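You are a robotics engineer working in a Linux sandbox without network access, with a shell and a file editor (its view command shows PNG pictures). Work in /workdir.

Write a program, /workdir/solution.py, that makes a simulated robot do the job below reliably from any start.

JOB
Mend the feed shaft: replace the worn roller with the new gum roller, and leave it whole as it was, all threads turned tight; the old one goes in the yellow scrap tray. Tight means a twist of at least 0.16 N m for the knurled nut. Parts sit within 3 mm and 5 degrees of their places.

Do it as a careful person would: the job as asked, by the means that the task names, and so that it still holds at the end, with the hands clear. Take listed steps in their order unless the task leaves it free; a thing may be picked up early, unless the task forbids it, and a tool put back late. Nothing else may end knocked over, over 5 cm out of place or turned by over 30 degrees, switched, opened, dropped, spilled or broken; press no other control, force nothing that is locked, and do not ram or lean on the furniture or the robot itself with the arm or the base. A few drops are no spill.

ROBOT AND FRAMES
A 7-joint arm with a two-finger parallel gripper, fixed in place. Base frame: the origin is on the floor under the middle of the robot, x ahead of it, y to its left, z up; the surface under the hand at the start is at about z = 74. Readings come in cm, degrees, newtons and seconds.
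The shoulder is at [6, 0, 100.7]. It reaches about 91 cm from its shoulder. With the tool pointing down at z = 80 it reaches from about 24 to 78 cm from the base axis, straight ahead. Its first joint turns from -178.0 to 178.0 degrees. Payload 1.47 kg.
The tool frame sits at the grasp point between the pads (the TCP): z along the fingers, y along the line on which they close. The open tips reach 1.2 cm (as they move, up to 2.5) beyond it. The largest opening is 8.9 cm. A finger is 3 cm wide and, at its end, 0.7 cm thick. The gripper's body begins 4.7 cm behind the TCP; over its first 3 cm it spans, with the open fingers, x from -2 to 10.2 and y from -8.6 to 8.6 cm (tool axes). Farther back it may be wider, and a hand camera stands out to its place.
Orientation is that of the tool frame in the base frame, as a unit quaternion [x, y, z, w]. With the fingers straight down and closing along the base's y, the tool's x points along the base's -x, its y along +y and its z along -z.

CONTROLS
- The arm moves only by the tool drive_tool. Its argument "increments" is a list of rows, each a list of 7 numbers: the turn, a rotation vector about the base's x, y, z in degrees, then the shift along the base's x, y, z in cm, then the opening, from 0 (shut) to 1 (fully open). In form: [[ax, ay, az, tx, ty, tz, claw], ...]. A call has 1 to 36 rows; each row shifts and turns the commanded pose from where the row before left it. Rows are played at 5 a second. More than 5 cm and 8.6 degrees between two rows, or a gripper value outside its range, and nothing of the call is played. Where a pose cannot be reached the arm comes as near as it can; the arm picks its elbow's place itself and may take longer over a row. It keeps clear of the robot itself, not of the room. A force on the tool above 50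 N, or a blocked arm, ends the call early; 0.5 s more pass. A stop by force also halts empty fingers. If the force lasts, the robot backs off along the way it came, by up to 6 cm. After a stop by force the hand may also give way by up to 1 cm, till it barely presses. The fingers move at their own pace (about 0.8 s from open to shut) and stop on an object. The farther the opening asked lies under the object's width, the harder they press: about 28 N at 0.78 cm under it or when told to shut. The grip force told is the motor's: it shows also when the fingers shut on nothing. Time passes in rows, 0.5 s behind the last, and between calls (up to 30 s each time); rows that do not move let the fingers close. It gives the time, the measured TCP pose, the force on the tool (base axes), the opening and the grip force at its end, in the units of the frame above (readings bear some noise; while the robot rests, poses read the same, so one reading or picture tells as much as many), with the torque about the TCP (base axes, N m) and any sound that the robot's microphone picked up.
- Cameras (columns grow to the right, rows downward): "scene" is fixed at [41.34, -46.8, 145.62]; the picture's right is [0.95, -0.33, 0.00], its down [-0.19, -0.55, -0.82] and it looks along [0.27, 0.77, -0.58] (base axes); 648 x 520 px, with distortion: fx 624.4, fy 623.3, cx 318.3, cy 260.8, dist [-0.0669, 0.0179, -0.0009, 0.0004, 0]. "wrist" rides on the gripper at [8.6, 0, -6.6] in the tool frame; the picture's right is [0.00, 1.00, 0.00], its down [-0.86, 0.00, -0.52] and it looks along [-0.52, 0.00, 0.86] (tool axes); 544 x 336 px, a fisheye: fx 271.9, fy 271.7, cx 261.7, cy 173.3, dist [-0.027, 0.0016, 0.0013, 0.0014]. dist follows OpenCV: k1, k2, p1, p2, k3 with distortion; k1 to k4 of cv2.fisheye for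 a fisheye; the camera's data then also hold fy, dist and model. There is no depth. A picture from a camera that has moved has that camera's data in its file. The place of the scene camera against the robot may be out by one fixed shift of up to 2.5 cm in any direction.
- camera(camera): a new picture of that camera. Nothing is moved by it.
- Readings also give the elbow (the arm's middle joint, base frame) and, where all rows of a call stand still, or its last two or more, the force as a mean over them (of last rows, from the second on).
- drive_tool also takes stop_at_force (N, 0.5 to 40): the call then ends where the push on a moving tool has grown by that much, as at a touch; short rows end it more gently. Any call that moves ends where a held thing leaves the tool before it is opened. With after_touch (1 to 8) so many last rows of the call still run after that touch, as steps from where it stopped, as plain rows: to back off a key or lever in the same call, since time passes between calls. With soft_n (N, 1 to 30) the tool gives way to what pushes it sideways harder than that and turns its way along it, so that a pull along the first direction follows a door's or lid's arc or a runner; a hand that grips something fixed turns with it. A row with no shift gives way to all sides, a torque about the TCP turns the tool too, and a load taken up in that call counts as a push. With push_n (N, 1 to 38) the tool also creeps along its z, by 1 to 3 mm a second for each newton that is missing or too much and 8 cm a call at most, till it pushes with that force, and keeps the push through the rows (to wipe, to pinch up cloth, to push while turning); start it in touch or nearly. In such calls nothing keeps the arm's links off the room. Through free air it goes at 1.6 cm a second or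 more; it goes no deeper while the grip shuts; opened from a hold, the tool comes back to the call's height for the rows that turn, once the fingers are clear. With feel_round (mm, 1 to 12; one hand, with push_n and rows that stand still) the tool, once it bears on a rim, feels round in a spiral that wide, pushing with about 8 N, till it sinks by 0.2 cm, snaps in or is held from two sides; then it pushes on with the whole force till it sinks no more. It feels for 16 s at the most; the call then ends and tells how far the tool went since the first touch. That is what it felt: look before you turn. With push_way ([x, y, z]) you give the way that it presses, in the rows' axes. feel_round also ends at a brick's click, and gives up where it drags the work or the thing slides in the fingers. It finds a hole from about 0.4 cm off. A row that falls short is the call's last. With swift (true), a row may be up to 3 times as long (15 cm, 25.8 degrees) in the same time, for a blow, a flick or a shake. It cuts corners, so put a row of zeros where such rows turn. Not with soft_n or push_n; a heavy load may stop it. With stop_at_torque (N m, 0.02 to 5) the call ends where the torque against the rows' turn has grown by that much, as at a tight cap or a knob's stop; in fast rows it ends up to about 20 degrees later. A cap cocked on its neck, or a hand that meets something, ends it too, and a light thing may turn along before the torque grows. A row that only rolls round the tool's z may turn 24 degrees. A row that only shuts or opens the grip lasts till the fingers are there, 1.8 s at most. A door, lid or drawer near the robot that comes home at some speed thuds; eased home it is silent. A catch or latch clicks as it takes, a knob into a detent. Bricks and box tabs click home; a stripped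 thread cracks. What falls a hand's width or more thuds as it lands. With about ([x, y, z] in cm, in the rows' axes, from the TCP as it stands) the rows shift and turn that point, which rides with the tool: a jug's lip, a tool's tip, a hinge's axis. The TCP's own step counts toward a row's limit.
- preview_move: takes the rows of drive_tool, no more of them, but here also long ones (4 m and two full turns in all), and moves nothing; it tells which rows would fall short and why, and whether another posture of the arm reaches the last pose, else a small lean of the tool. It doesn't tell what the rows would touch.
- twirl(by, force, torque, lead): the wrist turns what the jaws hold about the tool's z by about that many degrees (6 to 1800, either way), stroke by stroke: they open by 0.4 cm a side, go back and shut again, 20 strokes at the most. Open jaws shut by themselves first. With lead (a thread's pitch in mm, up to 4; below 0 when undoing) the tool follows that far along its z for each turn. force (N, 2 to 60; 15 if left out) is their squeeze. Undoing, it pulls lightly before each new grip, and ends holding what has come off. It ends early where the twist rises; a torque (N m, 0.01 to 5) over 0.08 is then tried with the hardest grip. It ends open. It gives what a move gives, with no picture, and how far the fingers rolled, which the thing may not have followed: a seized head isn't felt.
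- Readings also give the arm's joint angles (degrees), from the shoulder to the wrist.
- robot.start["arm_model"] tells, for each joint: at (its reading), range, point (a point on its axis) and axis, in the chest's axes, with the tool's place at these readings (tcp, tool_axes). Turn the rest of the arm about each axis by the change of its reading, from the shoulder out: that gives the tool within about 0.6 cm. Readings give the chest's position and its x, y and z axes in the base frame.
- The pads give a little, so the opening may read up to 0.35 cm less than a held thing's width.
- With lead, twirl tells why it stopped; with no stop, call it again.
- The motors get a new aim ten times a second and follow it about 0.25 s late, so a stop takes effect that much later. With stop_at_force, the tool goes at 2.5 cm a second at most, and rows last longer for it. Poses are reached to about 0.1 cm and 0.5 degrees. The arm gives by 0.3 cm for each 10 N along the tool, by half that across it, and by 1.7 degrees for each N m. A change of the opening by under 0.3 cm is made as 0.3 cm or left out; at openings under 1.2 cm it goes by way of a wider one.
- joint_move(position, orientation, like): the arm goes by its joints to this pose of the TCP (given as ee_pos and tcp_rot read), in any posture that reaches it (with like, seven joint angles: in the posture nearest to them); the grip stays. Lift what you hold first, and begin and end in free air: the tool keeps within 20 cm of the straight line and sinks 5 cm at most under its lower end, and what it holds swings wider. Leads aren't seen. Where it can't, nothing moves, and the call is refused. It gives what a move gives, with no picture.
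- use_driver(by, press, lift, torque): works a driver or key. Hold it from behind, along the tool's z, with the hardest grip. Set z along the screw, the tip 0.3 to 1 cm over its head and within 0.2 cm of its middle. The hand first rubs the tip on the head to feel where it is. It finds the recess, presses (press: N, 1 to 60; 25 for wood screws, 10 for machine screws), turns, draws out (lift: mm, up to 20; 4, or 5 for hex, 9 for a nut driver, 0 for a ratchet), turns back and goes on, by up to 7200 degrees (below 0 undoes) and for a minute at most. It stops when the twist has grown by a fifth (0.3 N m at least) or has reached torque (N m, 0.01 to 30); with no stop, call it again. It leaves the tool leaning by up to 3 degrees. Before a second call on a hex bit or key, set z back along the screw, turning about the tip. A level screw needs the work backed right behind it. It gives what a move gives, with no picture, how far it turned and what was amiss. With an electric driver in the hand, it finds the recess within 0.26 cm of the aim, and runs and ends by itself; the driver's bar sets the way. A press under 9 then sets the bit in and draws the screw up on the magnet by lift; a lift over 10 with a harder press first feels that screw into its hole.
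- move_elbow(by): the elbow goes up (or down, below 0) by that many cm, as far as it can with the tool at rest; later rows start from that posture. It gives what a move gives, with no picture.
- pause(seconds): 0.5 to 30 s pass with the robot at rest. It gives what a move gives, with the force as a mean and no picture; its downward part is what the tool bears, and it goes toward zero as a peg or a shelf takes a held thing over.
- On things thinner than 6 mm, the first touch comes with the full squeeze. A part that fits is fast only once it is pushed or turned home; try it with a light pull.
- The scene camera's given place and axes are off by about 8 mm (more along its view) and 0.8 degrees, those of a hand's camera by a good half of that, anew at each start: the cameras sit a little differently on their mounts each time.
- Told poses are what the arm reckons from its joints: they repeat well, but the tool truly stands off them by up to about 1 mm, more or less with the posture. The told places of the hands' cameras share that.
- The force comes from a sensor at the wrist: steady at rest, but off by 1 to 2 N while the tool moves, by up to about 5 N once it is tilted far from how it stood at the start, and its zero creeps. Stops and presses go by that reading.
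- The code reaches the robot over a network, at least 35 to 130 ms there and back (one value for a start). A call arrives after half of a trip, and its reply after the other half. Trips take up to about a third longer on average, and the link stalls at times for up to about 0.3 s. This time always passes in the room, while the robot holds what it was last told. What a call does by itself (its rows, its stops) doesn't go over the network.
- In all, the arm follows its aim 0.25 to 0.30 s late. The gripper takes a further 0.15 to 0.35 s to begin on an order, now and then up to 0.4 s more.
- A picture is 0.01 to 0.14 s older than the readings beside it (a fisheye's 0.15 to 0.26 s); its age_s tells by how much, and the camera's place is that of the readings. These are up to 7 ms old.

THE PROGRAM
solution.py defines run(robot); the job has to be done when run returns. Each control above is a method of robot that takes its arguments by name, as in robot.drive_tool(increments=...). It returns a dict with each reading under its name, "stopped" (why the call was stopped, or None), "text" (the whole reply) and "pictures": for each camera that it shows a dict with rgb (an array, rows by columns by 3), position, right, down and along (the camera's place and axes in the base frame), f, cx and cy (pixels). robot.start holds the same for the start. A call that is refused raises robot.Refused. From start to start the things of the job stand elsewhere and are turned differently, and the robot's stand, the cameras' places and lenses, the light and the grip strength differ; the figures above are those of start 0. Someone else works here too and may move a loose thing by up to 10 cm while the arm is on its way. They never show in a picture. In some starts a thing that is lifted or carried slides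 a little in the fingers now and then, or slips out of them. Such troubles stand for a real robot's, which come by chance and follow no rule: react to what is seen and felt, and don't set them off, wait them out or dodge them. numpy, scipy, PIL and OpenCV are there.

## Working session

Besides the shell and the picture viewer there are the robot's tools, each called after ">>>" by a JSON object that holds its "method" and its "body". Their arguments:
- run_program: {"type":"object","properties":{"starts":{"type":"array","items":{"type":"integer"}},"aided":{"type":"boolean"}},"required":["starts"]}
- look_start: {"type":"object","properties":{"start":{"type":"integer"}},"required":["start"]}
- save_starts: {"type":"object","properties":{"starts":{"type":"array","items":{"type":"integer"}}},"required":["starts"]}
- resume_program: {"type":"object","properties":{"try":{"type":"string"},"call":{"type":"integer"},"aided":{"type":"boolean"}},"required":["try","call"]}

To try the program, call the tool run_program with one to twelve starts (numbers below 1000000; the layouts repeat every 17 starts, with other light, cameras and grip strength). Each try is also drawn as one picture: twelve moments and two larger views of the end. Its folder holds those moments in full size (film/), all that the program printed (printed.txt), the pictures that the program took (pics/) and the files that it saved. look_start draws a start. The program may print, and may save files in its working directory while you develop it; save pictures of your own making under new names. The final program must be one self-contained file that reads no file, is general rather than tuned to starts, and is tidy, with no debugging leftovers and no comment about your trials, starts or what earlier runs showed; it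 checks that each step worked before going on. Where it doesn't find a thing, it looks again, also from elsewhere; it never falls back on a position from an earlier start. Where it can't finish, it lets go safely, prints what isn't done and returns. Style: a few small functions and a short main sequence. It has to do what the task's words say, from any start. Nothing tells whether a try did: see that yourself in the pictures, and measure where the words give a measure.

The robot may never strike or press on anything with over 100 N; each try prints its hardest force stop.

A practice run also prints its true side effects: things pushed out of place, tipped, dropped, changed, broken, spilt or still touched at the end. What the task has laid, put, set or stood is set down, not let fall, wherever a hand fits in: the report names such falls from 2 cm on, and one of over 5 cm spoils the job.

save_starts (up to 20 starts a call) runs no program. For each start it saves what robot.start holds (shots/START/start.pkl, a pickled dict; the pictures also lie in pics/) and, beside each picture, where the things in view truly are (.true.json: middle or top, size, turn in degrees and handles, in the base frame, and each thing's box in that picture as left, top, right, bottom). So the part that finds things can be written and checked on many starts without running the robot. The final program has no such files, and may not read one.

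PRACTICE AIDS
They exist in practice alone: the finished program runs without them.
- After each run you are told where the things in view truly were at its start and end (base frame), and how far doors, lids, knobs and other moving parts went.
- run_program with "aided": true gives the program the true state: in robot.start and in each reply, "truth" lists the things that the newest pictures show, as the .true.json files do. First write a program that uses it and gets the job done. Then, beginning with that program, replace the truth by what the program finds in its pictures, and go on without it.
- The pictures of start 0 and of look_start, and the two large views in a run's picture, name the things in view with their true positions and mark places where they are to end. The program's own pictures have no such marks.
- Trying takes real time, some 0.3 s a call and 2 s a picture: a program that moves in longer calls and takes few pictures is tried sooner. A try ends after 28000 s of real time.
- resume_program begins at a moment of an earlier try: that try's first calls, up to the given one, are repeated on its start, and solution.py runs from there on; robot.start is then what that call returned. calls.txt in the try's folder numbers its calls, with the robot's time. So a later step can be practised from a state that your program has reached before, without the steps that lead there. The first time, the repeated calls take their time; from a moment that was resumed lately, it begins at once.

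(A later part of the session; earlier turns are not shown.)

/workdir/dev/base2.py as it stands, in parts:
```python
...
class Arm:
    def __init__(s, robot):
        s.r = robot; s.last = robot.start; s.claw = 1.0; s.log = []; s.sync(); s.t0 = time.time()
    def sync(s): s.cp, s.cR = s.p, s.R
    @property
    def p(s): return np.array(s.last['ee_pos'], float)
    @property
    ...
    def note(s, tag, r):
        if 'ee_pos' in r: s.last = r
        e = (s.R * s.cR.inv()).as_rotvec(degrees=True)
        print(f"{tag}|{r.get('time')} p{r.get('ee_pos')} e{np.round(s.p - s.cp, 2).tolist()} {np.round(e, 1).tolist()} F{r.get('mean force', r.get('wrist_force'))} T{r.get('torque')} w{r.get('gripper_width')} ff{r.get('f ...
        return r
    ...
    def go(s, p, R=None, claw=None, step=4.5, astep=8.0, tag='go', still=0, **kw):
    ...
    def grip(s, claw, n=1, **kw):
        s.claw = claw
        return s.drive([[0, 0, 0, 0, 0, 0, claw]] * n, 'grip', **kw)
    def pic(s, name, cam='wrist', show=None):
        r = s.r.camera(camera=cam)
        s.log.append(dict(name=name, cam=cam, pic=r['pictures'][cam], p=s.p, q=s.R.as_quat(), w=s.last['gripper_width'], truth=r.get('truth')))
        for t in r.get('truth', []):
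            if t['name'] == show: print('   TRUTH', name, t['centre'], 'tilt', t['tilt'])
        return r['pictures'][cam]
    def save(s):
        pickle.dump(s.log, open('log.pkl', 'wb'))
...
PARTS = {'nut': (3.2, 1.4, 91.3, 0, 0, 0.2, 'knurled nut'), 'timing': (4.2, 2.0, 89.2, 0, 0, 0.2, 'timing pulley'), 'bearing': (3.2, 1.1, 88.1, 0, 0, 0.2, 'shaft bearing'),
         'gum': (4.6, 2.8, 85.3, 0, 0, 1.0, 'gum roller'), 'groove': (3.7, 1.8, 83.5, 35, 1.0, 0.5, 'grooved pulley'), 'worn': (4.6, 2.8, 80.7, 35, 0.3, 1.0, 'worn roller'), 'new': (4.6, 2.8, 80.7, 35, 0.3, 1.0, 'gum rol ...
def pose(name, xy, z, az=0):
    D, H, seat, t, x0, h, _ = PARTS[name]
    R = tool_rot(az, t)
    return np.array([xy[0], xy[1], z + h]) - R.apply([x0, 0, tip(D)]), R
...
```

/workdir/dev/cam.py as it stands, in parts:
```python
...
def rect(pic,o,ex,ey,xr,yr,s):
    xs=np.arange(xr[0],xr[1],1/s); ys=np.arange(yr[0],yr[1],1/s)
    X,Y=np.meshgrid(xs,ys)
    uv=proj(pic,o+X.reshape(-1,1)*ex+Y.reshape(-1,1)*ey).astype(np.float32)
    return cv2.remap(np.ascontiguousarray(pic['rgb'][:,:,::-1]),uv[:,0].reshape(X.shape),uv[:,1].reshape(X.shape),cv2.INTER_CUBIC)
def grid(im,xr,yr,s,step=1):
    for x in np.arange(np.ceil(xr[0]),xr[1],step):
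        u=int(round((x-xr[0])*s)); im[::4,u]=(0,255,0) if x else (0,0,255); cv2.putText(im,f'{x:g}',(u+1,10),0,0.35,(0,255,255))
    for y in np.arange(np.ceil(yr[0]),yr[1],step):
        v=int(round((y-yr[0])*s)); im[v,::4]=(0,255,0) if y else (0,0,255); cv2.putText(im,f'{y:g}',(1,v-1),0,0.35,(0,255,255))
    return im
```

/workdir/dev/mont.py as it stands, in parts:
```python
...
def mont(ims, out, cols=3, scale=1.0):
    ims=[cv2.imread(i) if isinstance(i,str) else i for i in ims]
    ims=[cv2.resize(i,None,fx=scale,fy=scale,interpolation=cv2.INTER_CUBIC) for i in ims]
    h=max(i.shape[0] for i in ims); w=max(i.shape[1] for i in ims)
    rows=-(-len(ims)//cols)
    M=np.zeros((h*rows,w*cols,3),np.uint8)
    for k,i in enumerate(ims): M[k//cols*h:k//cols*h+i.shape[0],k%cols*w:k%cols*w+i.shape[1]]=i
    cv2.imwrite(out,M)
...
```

```bash
cd /workdir; cat runs/006*/printed.txt
```

```text
go|376.0 p[55.33, 22.48, 97.18] e[0.01, 0.08, 0.11] [0.1, -0.0, 0.0] F[0.2, 0.4, 0.8] T[-0.05, 0.09, -0.04] w6.16 ff0.0  
go|377.8 p[55.35, 22.44, 80.17] e[0.03, 0.04, 0.1] [0.1, -0.0, 0.0] F[0.2, 0.4, 1.0] T[-0.04, 0.1, -0.02] w6.16 ff0.0  
reach|379.8 p[55.36, 22.46, 77.24] e[0.04, 0.06, 0.17] [0.1, -0.0, 0.0] F[0.0, 0.3, 0.8] T[-0.04, 0.07, -0.03] w6.16 ff0.0  
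grip|381.9 p[55.34, 22.43, 77.27] e[0.02, 0.03, 0.2] [-0.0, -0.2, -0.0] F[0.0, 0.21, 1.28] T[-0.03, 0.11, -0.01] w4.56 ff27.8  
go|383.5 p[55.37, 22.38, 97.28] e[0.05, -0.02, 0.21] [-0.1, -0.2, 0.1] F[0.3, -0.2, 0.8] T[0.0, 0.12, 0.01] w4.56 ff27.8  
go|384.9 p[65.0, 19.99, 97.18] e[0.08, -0.01, 0.11] [-0.0, -0.2, -0.0] F[0.0, 0.3, -0.1] T[-0.04, 0.03, -0.02] w4.56 ff27.6  
   TRUTH new_hover [66.0, 20.0, 95.3] tilt 0
   TRUTH new_hover [62.0, -3.0, 75.4] tilt 0
-- new [0 0]
go|386.2 p[64.96, 20.03, 96.25] e[0.04, 0.03, 0.18] [-0.0, -0.2, -0.0] F[0.0, 0.3, 0.4] T[-0.04, 0.08, -0.02] w4.56 ff27.4  
ins|388.1 p[64.96, 20.0, 94.08] e[0.04, 0.0, 1.51] [-0.1, -0.2, -0.0] F[-0.7, -0.2, -0.3] T[-0.07, 0.11, -0.04] w4.56 ff27.7 stopped in row 7: the force on the tool chang 
   bottom 91.01
up|388.9 p[64.97, 20.05, 97.03] e[0.01, 0.05, -0.04] [0.0, -0.1, 0.0] F[0.7, 0.2, 0.7] T[-0.02, 0.17, -0.02] w4.56 ff28.3  
-- new [0.15 0.  ]
go|389.9 p[65.05, 20.08, 96.06] e[-0.02, 0.08, -0.01] [0.1, 0.2, 0.0] F[0.1, 0.1, 0.4] T[-0.02, 0.09, -0.01] w4.56 ff27.9  
ins|391.8 p[65.03, 20.01, 94.14] e[-0.04, 0.01, 1.57] [0.1, 0.3, 0.0] F[-1.1, -0.1, 0.7] T[-0.07, 0.14, -0.03] w4.56 ff28.0 stopped in row 6: the force on the tool chang 
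   bottom 91.07
up|392.6 p[65.05, 20.01, 97.04] e[0.02, 0.0, -0.03] [0.0, 0.0, -0.1] F[0.2, 0.4, 0.2] T[-0.05, 0.08, -0.04] w4.56 ff27.9  
-- new [0.3 0. ]
go|394.4 p[65.29, 19.98, 96.13] e[0.07, -0.02, 0.06] [-0.0, -0.3, 0.1] F[-0.1, 0.9, 1.1] T[-0.07, 0.09, -0.04] w4.56 ff28.0  
ins|395.5 p[65.27, 19.91, 96.1] e[0.05, -0.09, 3.53] [-0.1, -0.2, 0.1] F[-0.9, -0.3, 1.3] T[-0.08, 0.13, -0.03] w4.56 ff27.4 stopped in row 3: the force on the tool chang 
   bottom 93.03
up|396.4 p[65.31, 19.9, 97.08] e[0.04, -0.01, 0.01] [0.0, -0.0, -0.1] F[-0.1, 0.4, 0.2] T[-0.05, 0.06, -0.04] w4.56 ff27.6  
-- new [0.45 0.  ]
go|397.4 p[65.37, 20.08, 96.11] e[0.0, 0.08, 0.04] [0.1, 0.1, 0.0] F[0.1, -0.4, 2.1] T[-0.07, 0.07, -0.02] w4.56 ff27.2  
ins|398.6 p[65.26, 20.09, 96.07] e[-0.11, 0.09, 3.5] [-0.1, -0.0, 0.1] F[-1.9, -0.3, 1.3] T[-0.07, 0.12, -0.03] w4.56 ff27.5 stopped in row 3: the force on the tool chang 
   bottom 93.0
up|399.5 p[65.36, 20.05, 97.04] e[0.1, -0.04, -0.03] [0.1, -0.0, 0.0] F[0.3, 0.3, 0.4] T[-0.05, 0.12, -0.03] w4.56 ff27.4  
-- new [0.   0.15]
go|400.5 p[65.02, 20.11, 96.04] e[0.1, -0.04, -0.03] [0.5, 0.2, 0.0] F[0.3, 0.3, 0.3] T[-0.05, 0.1, -0.02] w4.56 ff27.6  
ins|402.4 p[65.04, 20.0, 94.16] e[0.12, -0.15, 1.59] [0.3, 0.1, -0.1] F[-0.8, -1.2, 1.4] T[-0.09, 0.15, -0.02] w4.56 ff27.8 stopped in row 7: the force on the tool chang 
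   bottom 91.09
up|403.2 p[65.01, 20.07, 97.05] e[-0.03, 0.07, -0.02] [0.1, -0.0, 0.1] F[0.1, -0.2, 0.1] T[0.0, 0.08, 0.01] w4.56 ff28.0  
-- new [0.  0.3]
go|404.2 p[64.88, 20.39, 96.13] e[-0.04, 0.09, 0.06] [-0.3, -0.2, 0.0] F[-0.4, 0.4, 2.3] T[-0.05, 0.05, -0.02] w4.56 ff27.7  
ins|405.4 p[64.83, 20.4, 96.13] e[-0.09, 0.1, 3.56] [-0.3, -0.2, -0.1] F[-0.7, 0.0, 2.6] T[-0.07, 0.15, -0.03] w4.56 ff27.5 stopped in row 3: the force on the tool chang 
   bottom 93.06
up|406.2 p[64.93, 20.38, 97.1] e[0.1, -0.02, 0.03] [0.0, 0.0, -0.0] F[0.4, 0.0, 0.5] T[-0.01, 0.14, -0.01] w4.56 ff27.7  
-- new [-0.3  0. ]
go|407.2 p[64.74, 19.99, 96.1] e[0.12, -0.01, 0.03] [0.4, -0.2, 0.4] F[1.7, 0.0, 1.7] T[-0.03, 0.06, -0.01] w4.56 ff27.2  
ins|409.6 p[64.93, 19.94, 92.77] e[0.31, -0.06, 0.2] [0.3, -0.4, 0.3] F[4.97, -0.28, 3.22] T[-0.06, -0.06, -0.03] w4.56 ff27.8  
   bottom 89.7
up|410.5 p[64.64, 20.03, 96.99] e[0.02, 0.03, -0.08] [0.4, 0.2, 0.5] F[0.1, 0.2, 0.1] T[-0.03, 0.07, -0.01] w4.56 ff27.5  
   TRUTH after [65.7, 20.1, 95.1] tilt 1
   TRUTH after [62.0, -3.0, 75.4] tilt 0
-- new [ 0.3 -0.3]
go|411.6 p[65.29, 19.69, 96.14] e[0.07, -0.01, 0.07] [0.4, 0.1, 0.5] F[-0.6, 0.1, 3.2] T[-0.06, 0.14, -0.03] w4.56 ff27.1  
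ins|412.8 p[65.25, 19.68, 96.12] e[0.03, -0.02, 3.55] [0.3, -0.2, 0.5] F[-0.7, 0.1, 2.3] T[-0.09, 0.15, -0.04] w4.56 ff27.3 stopped in row 3: the force on the tool chang 
   bottom 93.05
feel|422.2 p[64.84, 20.04, 92.38] e[-0.41, 0.36, -3.74] [-1.3, -2.2, -0.8] F[-0.34, -0.65, 5.99] T[-0.01, 0.13, -0.02] w4.56 ff27.2 stopped in row 3: it sank and bears again, or {'the tool went since the first touch': [-0.46, 0.32, -3.72]}
: [[1.0, 0.0, 0.0], [0.0, 1.0, 0.0], [0.0, 0.0, 1.0]]
stopped in row 3: it sank and bears again, or is held from two sides; the commanded pose is now the measured one
   bottom 89.31
   TRUTH after [66.0, 20.0, 90.6] tilt 3
   TRUTH after [62.0, -3.0, 75.4] tilt 0
slide|423.5 p[64.82, 20.02, 92.24] e[-0.02, -0.02, 8.77] [0.0, 0.0, 0.0] F[0.8, -0.1, -1.1] T[0.0, 0.13, 0.0] w4.56 ff27.8 stopped in row 3: the force on the tool chang 
   bottom 89.17
   TRUTH after [66.0, 20.0, 90.4] tilt 2
   TRUTH after [62.0, -3.0, 75.4] tilt 0
```

```bash
cd /workdir; cat > dev/v1.py <<'E'
import sys; sys.path.insert(0,'dev')
from cam import *; from mont import mont
L=pickle.load(open('runs/005_start0/log.pkl','rb'))
d={e['name']:e for e in L}
print(list(d))
names=[n+s for n in ('nut','timing','bearing','gum','groove','worn') for s in ('_held','_tab')]
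mont([d[n]['pic']['rgb'][:,100:424,::-1] for n in names],'pics/a.png',4,1.45)
out=[]
for n in ('worn_above','worn_held','groove_held'):
    out.append(grid(rect(d[n]['pic'],np.array([66,20,0.]),np.array([0,1,0.]),np.array([0,0,1.]),(-3,2),(86,95),100),(-3,2),(86,95),100))
mont(out,'pics/b.png',3)
E
python3 dev/v1.py
```

```text
['nut_held', 'nut_low', 'nut_rel', 'nut_tab', 'timing_above', 'timing_around', 'timing_grip', 'timing_held', 'timing_low', 'timing_rel', 'timing_tab', 'bearing_above', 'bearing_around', 'bearing_grip', 'bearing_held', 'bearing_low', 'bearing_rel', 'bearing_tab', 'gum_above', 'gum_around', 'gum_grip', 'gum_held', 'gum_low', 'gum_rel', 'gum_tab', 'groove_above', 'groove_around', 'groove_grip', 'groove_held', 'groove_low', 'groove_rel', 'groove_tab', 'worn_above', 'worn_around', 'worn_grip', 'worn_held', 'worn_low', 'worn_rel', 'worn_tab']
```

View /workdir/pics/a.png

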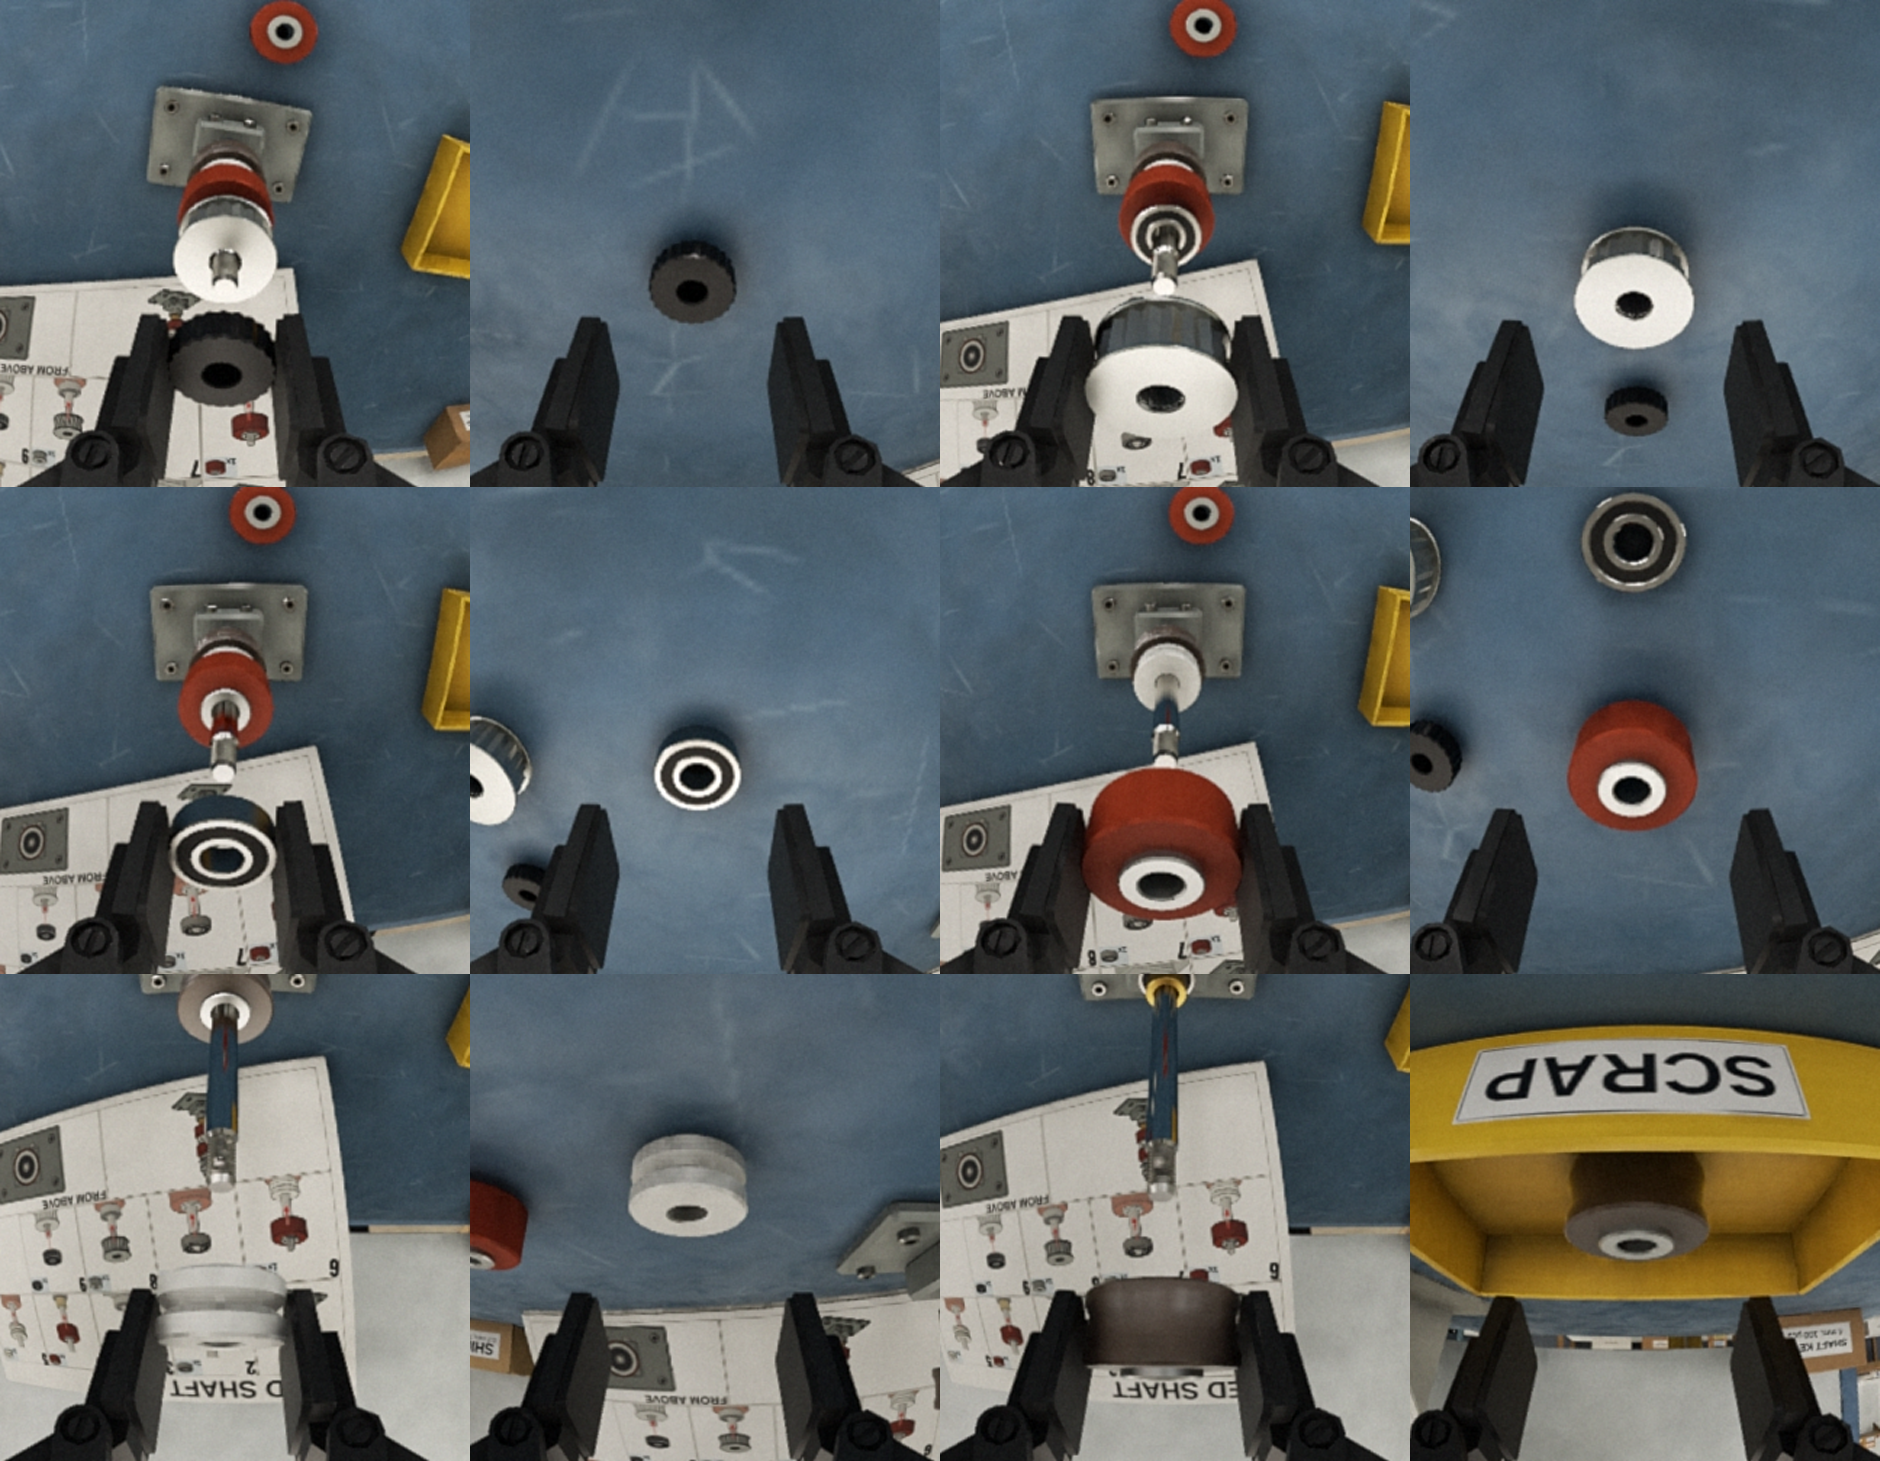

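View /workdir/pics/b.png

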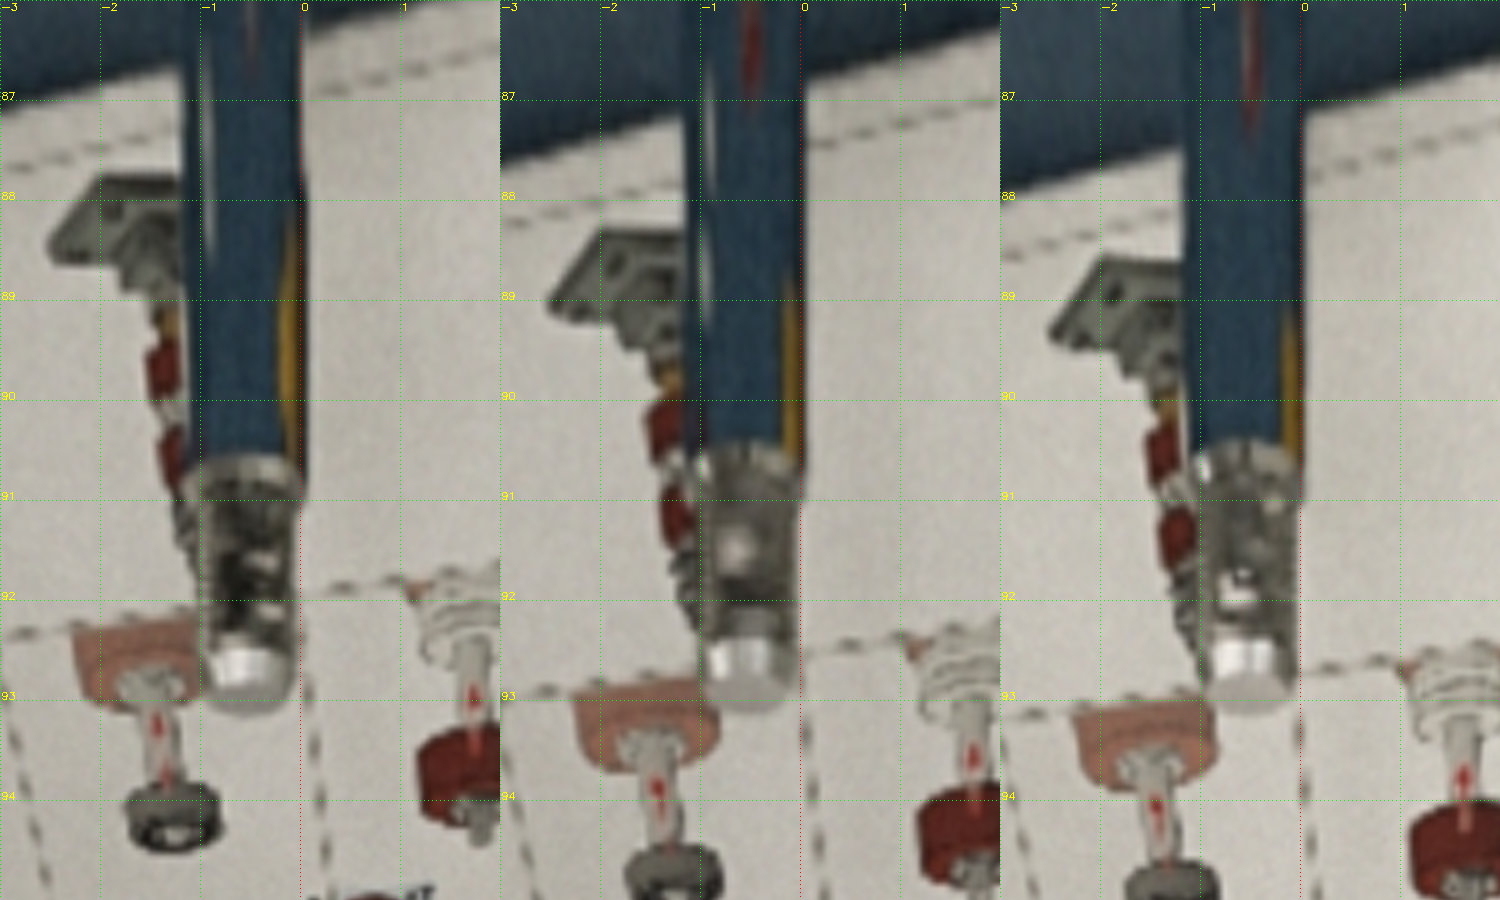

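```bash
cd /workdir; cat dev/base2.py > solution.py; cat >> solution.py <<'E'
S = np.array((66., 20))
SPOT = {'nut': (62, -12), 'timing': (54, -12), 'bearing': (54.1, -2.9), 'gum': (62, -3), 'groove': (60, 6), 'new': (56.4, 22.4)}
def pick(a, n):
    D = PARTS[n][0]
    a.go(*pose(n, SPOT[n], 94), claw=(D + 1.6) / 8.9)
    a.go(*pose(n, SPOT[n], 77), still=1)
    a.go(*pose(n, SPOT[n], 73.85), stop_at_force=6, still=1, tag='reach')
    a.grip(0, 3)
    a.go(*pose(n, SPOT[n], 94))
    a.go(*pose(n, S, 94), still=1); a.pic(n + '_hover', show=PARTS[n][6])
def to(a, n, z, **kw):
    r = a.go(a.cp + [0, 0, z + pose(n, S, 0)[0][2] - a.cp[2]], **kw)
    print('      bottom', round(a.p[2] - pose(n, S, 0)[0][2], 2))
    return r
def run(robot):
    a = Arm(robot); a.claw = 0.7
    n = 'new'
    pick(a, n)
    print('--- A steps, off 0.13 y')
    a.go(*pose(n, S + [0, 0.13], 93.3), still=2)
    for z in (92.9, 92.6, 92.2, 91.3, 91.0, 90.8, 90.6, 90.3, 89.5, 88.5):
        to(a, n, z, step=0.15, still=2, tag='step')
    to(a, n, 80.4, step=0.5, stop_at_force=15, tag='slide'); a.pic('down', show='gum roller')
    to(a, n, 93.6, step=1, tag='up')
    print('--- B soft, off 0.15 x')
    a.go(*pose(n, S + [0.15, 0], 93.3), still=2)
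    to(a, n, 89.5, step=0.2, soft_n=1.5, stop_at_force=15, tag='soft')
    to(a, n, 80.4, step=0.5, soft_n=1.5, stop_at_force=15, tag='soft'); a.pic('down', show='gum roller')
    to(a, n, 93.6, step=1, tag='up')
    print('--- C plain, off -0.15 y')
    a.go(*pose(n, S + [0, -0.17], 93.3), still=2)
    to(a, n, 92.2, step=0.1, stop_at_force=5, tag='tip')
    to(a, n, 89.5, step=0.25, stop_at_force=15, still=2, tag='plain')
    to(a, n, 80.4, step=0.5, stop_at_force=15, tag='plain'); a.pic('down', show='gum roller')
    to(a, n, 93.6, step=1, tag='up')
    for off in ((0.3, 0), (0, 0.35), (-0.4, -0.2)):
        print('--- D rim', off)
        a.go(*pose(n, S + off, 93.3), still=3)
        to(a, n, 92.2, step=0.08, stop_at_force=3, tag='tip')
        a.grip(0, 3)
        to(a, n, a.cp[2] - pose(n, S, 0)[0][2] - 0.2, step=0.1, still=3, tag='press')
        to(a, n, 93.4, tag='up')
    a.pic('end', show='gum roller')
    a.save()
E
```

```text
(no output)
```

>>> {"method": "resume_program", "body": {"try": "005_start0", "call": 133, "aided": true}}

```text
start 0: the program ran to its end; ended at 462 s after 48 calls; force stops 0; side effects: fs roller1 is still touched; picture: runs/007_start0/film.png
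truly, at the start (base frame, cm): shaft bearing middle [66.0, 20.0, 78.5], turned -90.0 degrees; brass spacer middle [66.0, 20.0, 79.9], turned -90.0 degrees; gum roller middle [56.4, 22.4, 75.4], turned -96.0 degrees; grooved pulley middle [66.0, 20.0, 84.4], turned -90.0 degrees; gum roller middle [66.0, 20.0, 86.7], turned -90.0 degrees; shaft bearing middle [66.0, 20.0, 88.6], turned -90.0 degrees; timing pulley middle [66.0, 20.0, 90.2], turned -90.0 degrees; knurled nut middle [66.0, 20.0, 92.0], turned -90.0 degrees; worn roller middle [66.0, 20.0, 82.1], turned -90.0 degrees; yellow scrap tray top [67.0, 46.0, 74.4], turned -90.0 degrees
truly, at the end (base frame, cm): shaft bearing middle [66.0, 20.0, 78.5], turned -90.0 degrees; brass spacer middle [66.0, 20.0, 79.9], turned -90.0 degrees; gum roller middle [65.5, 19.8, 94.8], turned -97.0 degrees; grooved pulley middle [60.0, 6.0, 74.9], turned -90.0 degrees; gum roller middle [62.0, -3.0, 75.4], turned -90.0 degrees; shaft bearing middle [54.0, -2.9, 74.5], turned -98.0 degrees; knurled nut middle [62.0, -12.0, 74.7], turned 80.0 degrees; worn roller middle [67.1, 46.0, 75.8], turned -90.0 degrees; yellow scrap tray top [67.0, 46.0, 74.4], turned -90.0 degrees; leaflet middle [91.1, 10.0, 87.3], turned -75.0 degrees; scrap tray middle [67.0, 46.0, 75.7], turned -90.0 degrees
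wn [62.0, -3.0, 75.4] tilt 0
up|440.0 p[64.92, 19.75, 96.26] e[0.0, -0.08, -0.41] [-0.1, 0.4, 0.1] F[0.1, 0.0, 0.7] T[-0.01, 0.11, 0.0] w4.56 ff27.4  
      bottom 93.19
--- D rim (0.3, 0)
go|441.4 p[65.21, 19.96, 95.99] e[-0.01, -0.04, -0.38] [-0.0, 0.4, 0.1] F[0.05, 0.16, 0.35] T[-0.04, 0.07, -0.02] w4.56 ff27.7  
tip|443.1 p[65.16, 20.0, 95.84] e[-0.06, 0.0, 0.57] [-0.0, 0.4, 0.1] F[-0.9, 0.0, 0.8] T[-0.01, 0.13, 0.01] w4.56 ff27.8 stopped in row 6: the force on the tool chang 
      bottom 92.77
grip|444.3 p[65.2, 20.0, 95.87] e[0.04, 0.0, 0.03] [0.0, 0.0, -0.0] F[-0.54, 0.21, 0.62] T[-0.02, 0.1, -0.01] w4.56 ff27.7  
press|446.1 p[65.18, 20.01, 95.86] e[0.02, 0.01, 0.22] [0.0, -0.1, 0.0] F[-1.16, -0.46, 4.17] T[-0.02, 0.14, 0.0] w4.56 ff28.1  
      bottom 92.79
up|446.9 p[65.16, 19.98, 96.55] e[0.0, -0.02, 0.08] [-0.1, -0.1, -0.0] F[0.2, 0.2, 0.4] T[-0.05, 0.09, -0.03] w4.56 ff27.5  
      bottom 93.48
--- D rim (0, 0.35)
go|448.3 p[64.92, 20.3, 96.41] e[0.0, -0.05, 0.04] [-0.1, -0.1, 0.1] F[0.14, 0.26, 0.23] T[-0.04, 0.06, -0.02] w4.56 ff27.6  
tip|450.4 p[64.96, 20.29, 95.98] e[0.04, -0.06, 0.71] [-0.3, -0.1, 0.1] F[0.2, 0.4, 1.4] T[-0.05, 0.12, -0.03] w4.56 ff27.0 stopped in row 8: the force on the tool chang 
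      bottom 92.91
grip|451.6 p[64.96, 20.29, 95.98] e[0.0, 0.0, 0.0] [0.0, 0.0, 0.0] F[0.1, 0.15, 1.16] T[-0.02, 0.1, -0.01] w4.56 ff27.2  
press|453.4 p[64.96, 20.3, 95.97] e[0.0, 0.01, 0.19] [0.0, -0.2, 0.0] F[-0.6, -0.31, 4.26] T[-0.07, 0.09, -0.02] w4.56 ff27.6  
      bottom 92.9
up|454.2 p[64.91, 20.31, 96.45] e[-0.05, 0.02, -0.02] [0.0, 0.0, 0.0] F[0.4, -0.1, 0.4] T[0.0, 0.13, 0.0] w4.56 ff27.6  
      bottom 93.38
--- D rim (-0.4, -0.2)
go|455.6 p[64.57, 19.84, 96.33] e[0.05, 0.04, -0.04] [0.2, -0.3, 0.1] F[-0.01, -0.06, 0.44] T[-0.02, 0.07, 0.01] w4.56 ff27.5  
tip|458.0 p[64.52, 19.82, 95.97] e[0.0, 0.02, 0.7] [0.2, -0.3, 0.1] F[-0.1, 0.1, 1.5] T[-0.04, 0.08, -0.02] w4.56 ff27.3 stopped in row 9: the force on the tool chang 
      bottom 92.9
grip|459.2 p[64.52, 19.82, 95.97] e[0.0, 0.0, 0.0] [0.0, 0.0, 0.0] F[-0.08, 0.21, 1.39] T[-0.06, 0.08, -0.03] w4.56 ff27.5  
press|461.0 p[64.53, 19.83, 95.96] e[0.01, 0.01, 0.19] [0.0, -0.3, -0.0] F[-0.85, -0.24, 4.32] T[-0.07, 0.07, -0.03] w4.56 ff27.3  
      bottom 92.89
up|461.8 p[64.48, 19.85, 96.45] e[-0.04, 0.03, -0.02] [0.1, -0.0, 0.1] F[0.1, 0.0, 0.4] T[-0.01, 0.08, 0.01] w4.56 ff27.7  
      bottom 93.38
   TRUTH end [65.5, 19.8, 94.8] tilt 1
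   TRUTH end [62.0, -3.0, 75.4] tilt 0
```

```bash
cd /workdir; cat runs/007*/printed.txt | head -60
```

```text
go|376.1 p[55.36, 22.4, 97.23] e[0.04, 0.0, 0.16] [0.1, -0.2, 0.1] F[0.1, 0.7, 0.6] T[-0.08, 0.06, -0.05] w6.16 ff0.0  
go|377.7 p[55.38, 22.37, 80.13] e[0.06, -0.03, 0.06] [0.1, -0.2, 0.0] F[0.3, 0.5, 0.8] T[-0.06, 0.1, -0.04] w6.16 ff0.0  
reach|379.8 p[55.37, 22.41, 77.09] e[0.05, 0.01, 0.17] [0.1, -0.2, 0.0] F[0.1, 0.3, 0.9] T[-0.04, 0.08, -0.02] w6.16 ff0.0  
grip|381.9 p[55.37, 22.41, 77.11] e[0.05, 0.01, 0.19] [0.1, -0.2, 0.0] F[0.18, 0.33, 0.96] T[-0.03, 0.12, -0.01] w4.56 ff28.1  
go|383.5 p[55.39, 22.38, 97.23] e[0.07, -0.02, 0.16] [0.1, -0.0, 0.1] F[0.2, 0.3, 0.7] T[-0.03, 0.11, -0.01] w4.56 ff27.9  
go|385.0 p[65.01, 19.95, 97.18] e[0.09, -0.05, 0.11] [0.1, -0.2, 0.0] F[-0.2, 0.3, 0.2] T[-0.04, 0.04, -0.02] w4.56 ff27.6  
   TRUTH new_hover [66.0, 20.0, 95.5] tilt 0
   TRUTH new_hover [62.0, -3.0, 75.4] tilt 0
--- A steps, off 0.13 y
go|386.4 p[64.94, 20.18, 96.55] e[0.02, 0.05, 0.18] [0.1, -0.2, 0.0] F[0.22, 0.29, 0.16] T[-0.08, 0.05, -0.05] w4.56 ff27.5  
step|388.0 p[64.97, 20.2, 96.15] e[0.05, 0.07, 0.18] [0.1, -0.2, 0.0] F[-0.07, 0.41, 0.28] T[-0.07, 0.06, -0.04] w4.56 ff27.9  
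      bottom 93.08
step|389.6 p[64.95, 20.11, 95.8] e[0.03, -0.02, 0.13] [0.1, -0.2, 0.0] F[0.2, -0.01, 0.85] T[-0.02, 0.15, 0.0] w4.56 ff27.4  
      bottom 92.73
step|391.2 p[64.99, 20.1, 95.43] e[0.07, -0.03, 0.16] [0.1, -0.2, 0.0] F[-0.03, 0.13, 0.55] T[-0.02, 0.06, 0.0] w4.56 ff27.7  
      bottom 92.36
step|393.6 p[65.03, 20.13, 94.55] e[0.11, 0.0, 0.18] [0.1, -0.2, 0.0] F[0.02, 0.14, 0.33] T[-0.03, 0.05, -0.01] w4.56 ff27.6  
      bottom 91.48
step|395.0 p[64.95, 20.14, 94.24] e[0.03, 0.01, 0.17] [0.1, -0.2, 0.0] F[-0.14, 0.3, 0.4] T[-0.03, 0.06, -0.01] w4.56 ff27.4  
      bottom 91.17
step|396.5 p[64.98, 20.11, 94.07] e[0.06, -0.02, 0.2] [0.1, -0.2, 0.0] F[-0.08, -0.12, 1.51] T[-0.06, 0.04, -0.02] w4.56 ff27.8  
      bottom 91.0
step|397.9 p[64.97, 20.07, 94.0] e[0.05, -0.06, 0.33] [-0.0, -0.2, 0.1] F[-0.4, -0.94, 3.7] T[-0.11, 0.05, -0.04] w4.56 ff27.5  
      bottom 90.93
step|399.4 p[64.98, 20.04, 93.95] e[0.06, -0.09, 0.58] [-0.1, -0.2, -0.0] F[-3.08, -2.69, 7.57] T[-0.19, 0.12, -0.07] w4.56 ff27.9  
      bottom 90.88
step|401.6 p[64.99, 20.02, 92.84] e[0.07, -0.11, 0.27] [-0.1, -0.2, -0.0] F[-1.18, -2.81, 2.77] T[-0.14, 0.09, -0.05] w4.56 ff27.3  
      bottom 89.77
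step|404.0 p[65.0, 20.03, 91.77] e[0.08, -0.1, 0.2] [-0.1, -0.0, 0.1] F[-0.58, -2.25, 0.56] T[-0.11, 0.11, -0.03] w4.56 ff27.7  
      bottom 88.7
slide|408.0 p[64.98, 20.04, 83.8] e[0.06, -0.09, 0.33] [-0.1, -0.2, -0.0] F[-1.8, -3.4, 4.5] T[-0.19, 0.1, -0.05] w4.56 ff27.4  
      bottom 80.73
   TRUTH down [66.0, 20.0, 82.1] tilt 0
   TRUTH down [62.0, -3.0, 75.4] tilt 0
up|411.5 p[65.01, 20.21, 96.76] e[0.09, 0.08, 0.09] [0.2, -0.1, 0.2] F[0.1, 0.2, 0.5] T[-0.04, 0.09, -0.02] w4.56 ff27.4  
      bottom 93.69
--- B soft, off 0.15 x
go|412.7 p[65.12, 20.02, 96.48] e[0.05, 0.02, 0.11] [0.1, -0.1, 0.0] F[0.13, 0.19, 0.56] T[-0.05, 0.1, -0.03] w4.56 ff27.8  
soft|417.1 p[64.98, 19.96, 92.66] e[-0.09, -0.04, 0.09] [0.1, -0.1, 0.0] F[0.1, 0.4, 0.7] T[-0.04, 0.09, -0.01] w4.56 ff27.0  
      bottom 89.59
soft|421.5 p[64.99, 19.97, 83.79] e[0.01, 0.01, 0.32] [-0.1, -0.1, -0.0] F[-1.4, -0.6, 5.6] T[-0.09, 0.15, -0.02] w4.56 ff28.0  
      bottom 80.72
   TRUTH down [66.0, 20.0, 82.1] tilt 0
   TRUTH down [62.0, -3.0, 75.4] tilt 0
up|424.8 p[64.96, 19.86, 96.43] e[-0.03, -0.11, -0.24] [0.1, 0.1, 0.0] F[0.4, 0.2, 0.4] T[-0.03, 0.11, -0.02] w4.56 ff27.1  
      bottom 93.36
--- C plain, off -0.15 y
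go|426.0 p[64.93, 19.78, 96.16] e[0.01, -0.05, -0.21] [0.1, -0.1, 0.0] F[0.3, 0.33, 0.49] T[-0.05, 0.11, -0.02] w4.56 ff27.7  
tip|428.8 p[64.89, 19.84, 95.04] e[-0.03, 0.01, -0.23] [0.2, -0.1, 0.1] F[0.7, 1.6, 1.1] T[0.0, 0.08, 0.0] w4.56 ff27.8  
      bottom 91.97
plain|432.0 p[64.96, 19.93, 92.48] e[0.04, 0.1, -0.09] [0.1, 0.1, 0.3] F[2.27, 3.43, 3.11] T[0.04, -0.01, 0.02] w4.56 ff27.7  
      bottom 89.41
plain|436.4 p[64.96, 19.94, 83.79] e[0.04, 0.11, 0.32] [0.0, -0.1, 0.4] F[-0.9, 1.9, 10.8] T[-0.09, 0.08, 0.0] w4.56 ff28.1  
      bottom 80.72
   TRUTH down [66.0, 20.0, 82.1] tilt 0
   TRUTH down [62.0, -3.0, 75.4] tilt 0
up|440.0 p[64.92, 19.75, 96.26] e[0.0, -0.08, -0.41] [-0.1, 0.4, 0.1] F[0.1, 0.0, 0.7] T[-0.01, 0.11, 0.0] w4.56 ff27.4  
      bottom 93.19
--- D rim (0.3, 0)
go|441.4 p[65.21, 19.96, 95.99] e[-0.01, -0.04, -0.38] [-0.0, 0.4, 0.1] F[0.05, 0.16, 0.35] T[-0.04, 0.07, -0.02] w4.56 ff27.7  
```

```bash
cd /workdir; python3 - <<'E'
s=open('dev/base2.py').read()
s=s.replace("""s.sync()
        return r
    def go""","""s.sync()
        elif np.linalg.norm(r['wrist_force']) < 2: s.cp = (s.cp + s.p) / 2
        return r
    def go""")
open('dev/base2.py','w').write(s)
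E
cat dev/base2.py > solution.py; cat >> solution.py <<'E'
S = np.array((66., 20))
SPOT = {'nut': (62, -12), 'timing': (54, -12), 'bearing': (54.0, -2.9), 'gum': (62, -3), 'groove': (60, 6), 'new': (56.4, 22.4)}
def pick(a, n):
    D = PARTS[n][0]
    a.go(*pose(n, SPOT[n], 94), claw=(D + 1.6) / 8.9)
    a.go(*pose(n, SPOT[n], 76), still=1)
    a.go(*pose(n, SPOT[n], 74), stop_at_force=6, still=1, tag='reach')
    a.grip(0, 2)
    a.go(*pose(n, SPOT[n], 94))
    a.go(*pose(n, S, 94), still=1); a.pic(n + '_hover', show=PARTS[n][6])
def to(a, n, z, **kw):
    r = a.go(a.cp + [0, 0, z + pose(n, S, 0)[0][2] - a.cp[2]], **kw)
    print('      bottom', round(a.p[2] - pose(n, S, 0)[0][2], 2))
    return r
def run(robot):
    a = Arm(robot); a.claw = 0.7
    for n in ('new', 'groove', 'gum', 'bearing', 'timing'):
        print('-----', n)
        pick(a, n)
        a.go(*pose(n, S + [0.1, 0.05], 93.2), still=1)
        to(a, n, 92.3, step=0.12, stop_at_force=5, tag='tip')
        to(a, n, max(90, PARTS[n][2] + 0.4), step=0.25, soft_n=1.5, stop_at_force=15, tag='soft')
        to(a, n, PARTS[n][2] - 0.5, step=0.5, soft_n=1.5, stop_at_force=8, tag='soft')
        a.grip((PARTS[n][0] + 1.6) / 8.9); a.pic(n + '_seated', show=PARTS[n][6])
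        to(a, n, 95)
    n = 'nut'
    pick(a, n)
    for off in ((0.3, 0), (0, -0.2), (0.12, 0), (0, 0)):
        print('--- nut', off)
        a.go(*pose(n, S + off, 93.3), still=1)
        to(a, n, 92.0, step=0.08, stop_at_force=4, tag='tip')
        to(a, n, a.cp[2] - pose(n, S, 0)[0][2] - 0.2, step=0.1, still=3, tag='press')
        a.pic('nut_on', show='knurled nut')
        if off != (0, 0): to(a, n, 93.4, tag='up')
    for by in (360, 1800, 720, 720):
        r = a.note('twirl', robot.twirl(by=by, lead=1.5, force=25, torque=0.25)); print(r['text'].split('chest axes')[1][52:])
        a.pic('tw', show='knurled nut')
        if r['stopped']: break
    a.save()
E
```

```text
(no output)
```

>>> {"method": "resume_program", "body": {"try": "005_start0", "call": 133, "aided": true}}

```text
start 0: the program ran to its end; ended at 688 s after 104 calls; force stops 0; side effects: none; picture: runs/008_start0/film.png
truly, at the start (base frame, cm): shaft bearing middle [66.0, 20.0, 78.5], turned -90.0 degrees; brass spacer middle [66.0, 20.0, 79.9], turned -90.0 degrees; gum roller middle [56.4, 22.4, 75.4], turned -96.0 degrees; grooved pulley middle [66.0, 20.0, 84.4], turned -90.0 degrees; gum roller middle [66.0, 20.0, 86.7], turned -90.0 degrees; shaft bearing middle [66.0, 20.0, 88.6], turned -90.0 degrees; timing pulley middle [66.0, 20.0, 90.2], turned -90.0 degrees; knurled nut middle [66.0, 20.0, 92.0], turned -90.0 degrees; worn roller middle [66.0, 20.0, 82.1], turned -90.0 degrees; yellow scrap tray top [67.0, 46.0, 74.4], turned -90.0 degrees
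truly, at the end (base frame, cm): shaft bearing middle [66.0, 20.0, 78.5], turned -90.0 degrees; brass spacer middle [66.0, 20.0, 79.9], turned -90.0 degrees; gum roller middle [66.0, 20.0, 82.1], turned -97.0 degrees; grooved pulley middle [66.0, 20.0, 84.4], turned -90.0 degrees; gum roller middle [66.0, 20.0, 86.7], turned -90.0 degrees; shaft bearing middle [66.0, 20.0, 88.6], turned -99.0 degrees; timing pulley middle [66.0, 20.0, 90.2], turned -90.0 degrees; knurled nut middle [66.0, 20.0, 92.0], turned 85.0 degrees; worn roller middle [67.1, 46.0, 75.8], turned -90.0 degrees; yellow scrap tray top [67.0, 46.0, 74.4], turned -90.0 degrees; leaflet middle [91.1, 10.0, 87.3], turned -75.0 degrees; scrap tray middle [67.0, 46.0, 75.7], turned -90.0 degrees
] T[-0.11, -0.03, -0.03] w3.12 ff27.9  
      bottom 92.22
   TRUTH nut_on [66.0, 20.0, 92.9] tilt 0
up|511.9 p[66.11, 19.63, 96.36] e[0.12, -0.34, 0.31] [0.0, -0.3, -0.3] F[-0.1, -1.4, 3.2] T[0.15, -0.01, 0.02] w3.12 ff27.8  
      bottom 93.71
--- nut (0.12, 0)
go|512.9 p[66.16, 19.79, 95.95] e[0.04, -0.21, -0.0] [-0.5, 0.2, -0.0] F[-0.4, -0.2, -0.2] T[0.03, -0.07, 0.01] w3.12 ff27.5  
tip|515.3 p[66.13, 19.81, 95.56] e[-0.01, -0.09, 0.91] [-0.5, 0.2, -0.0] F[-0.4, -0.4, 0.9] T[0.04, -0.04, 0.0] w3.12 ff27.7 stopped in row 9: the force on the tool chang 
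      bottom 92.91
press|517.1 p[66.14, 19.82, 95.55] e[0.01, 0.01, 0.19] [0.2, -0.1, 0.0] F[-0.59, -0.54, 3.73] T[0.05, 0.01, 0.01] w3.12 ff27.4  
      bottom 92.9
   TRUTH nut_on [66.2, 19.8, 93.6] tilt 0
up|518.0 p[66.13, 19.8, 96.03] e[0.0, -0.01, -0.02] [0.0, 0.0, 0.0] F[0.0, -0.3, 0.3] T[0.04, -0.01, 0.0] w3.12 ff27.3  
      bottom 93.38
--- nut (0, 0)
go|519.0 p[66.0, 20.07, 95.95] e[0.0, 0.07, -0.0] [0.1, 0.0, 0.0] F[0.0, -0.1, -0.1] T[0.0, -0.02, 0.0] w3.12 ff28.0  
tip|522.5 p[66.0, 19.97, 94.87] e[0.0, -0.07, 0.22] [0.1, 0.1, 0.0] F[-1.1, -1.1, 1.1] T[-0.02, 0.0, 0.01] w3.16 ff28.1 stopped in row 15: the force on the tool chan 
      bottom 92.22
press|524.4 p[66.0, 19.97, 94.87] e[0.0, 0.0, 0.2] [-0.0, -0.1, -0.0] F[-0.86, -1.13, 3.7] T[0.01, 0.04, 0.0] w3.16 ff27.4  
      bottom 92.22
   TRUTH nut_on [66.0, 20.0, 92.9] tilt 0
twirl|543.9 p[66.02, 19.95, 94.73] e[0.02, -0.02, 0.06] [0.4, 0.5, -180.0] F[-0.05, -0.24, 0.33] T[0.01, -0.04, 0.01] w4.76 ff0.0  {'fingers rolled': 360.0, 'strokes': 3}
]
fingers rolled: 360.0
strokes: 3
   TRUTH tw [66.0, 20.0, 92.7] tilt 0
twirl|611.2 p[65.99, 19.96, 94.35] e[-0.01, -0.01, -0.32] [0.3, -0.9, 39.4] F[-0.81, -0.1, 0.38] T[0.02, -0.11, 0.01] w4.76 ff0.2  {'fingers rolled': 1040.0, 'strokes': 7}
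]
fingers rolled: 1040.0
strokes: 7
   TRUTH tw [66.0, 20.0, 92.3] tilt 0
twirl|664.2 p[65.96, 19.96, 94.11] e[-0.04, -0.01, -0.56] [-0.5, -1.2, 39.5] F[-0.51, -0.45, 0.09] T[0.07, -0.07, 0.01] w4.76 ff0.1  {'fingers rolled': 720.0, 'strokes': 5}
]
fingers rolled: 720.0
strokes: 5
   TRUTH tw [66.0, 20.0, 92.0] tilt 0
twirl|688.0 p[65.93, 19.97, 94.12] e[-0.07, 0.0, -0.55] [1.6, 0.2, -174.1] F[-0.91, -0.74, 0.42] T[0.1, -0.13, 0.01] w4.76 ff0.0 the twist at the wrist rose to the torque ask {'fingers rolled': 21.0, 'strokes': 2}
]
fingers rolled: 21.0
strokes: 2
stopped: the twist at the wrist rose to the torque asked for
   TRUTH tw [66.0, 20.0, 92.0] tilt 0
```

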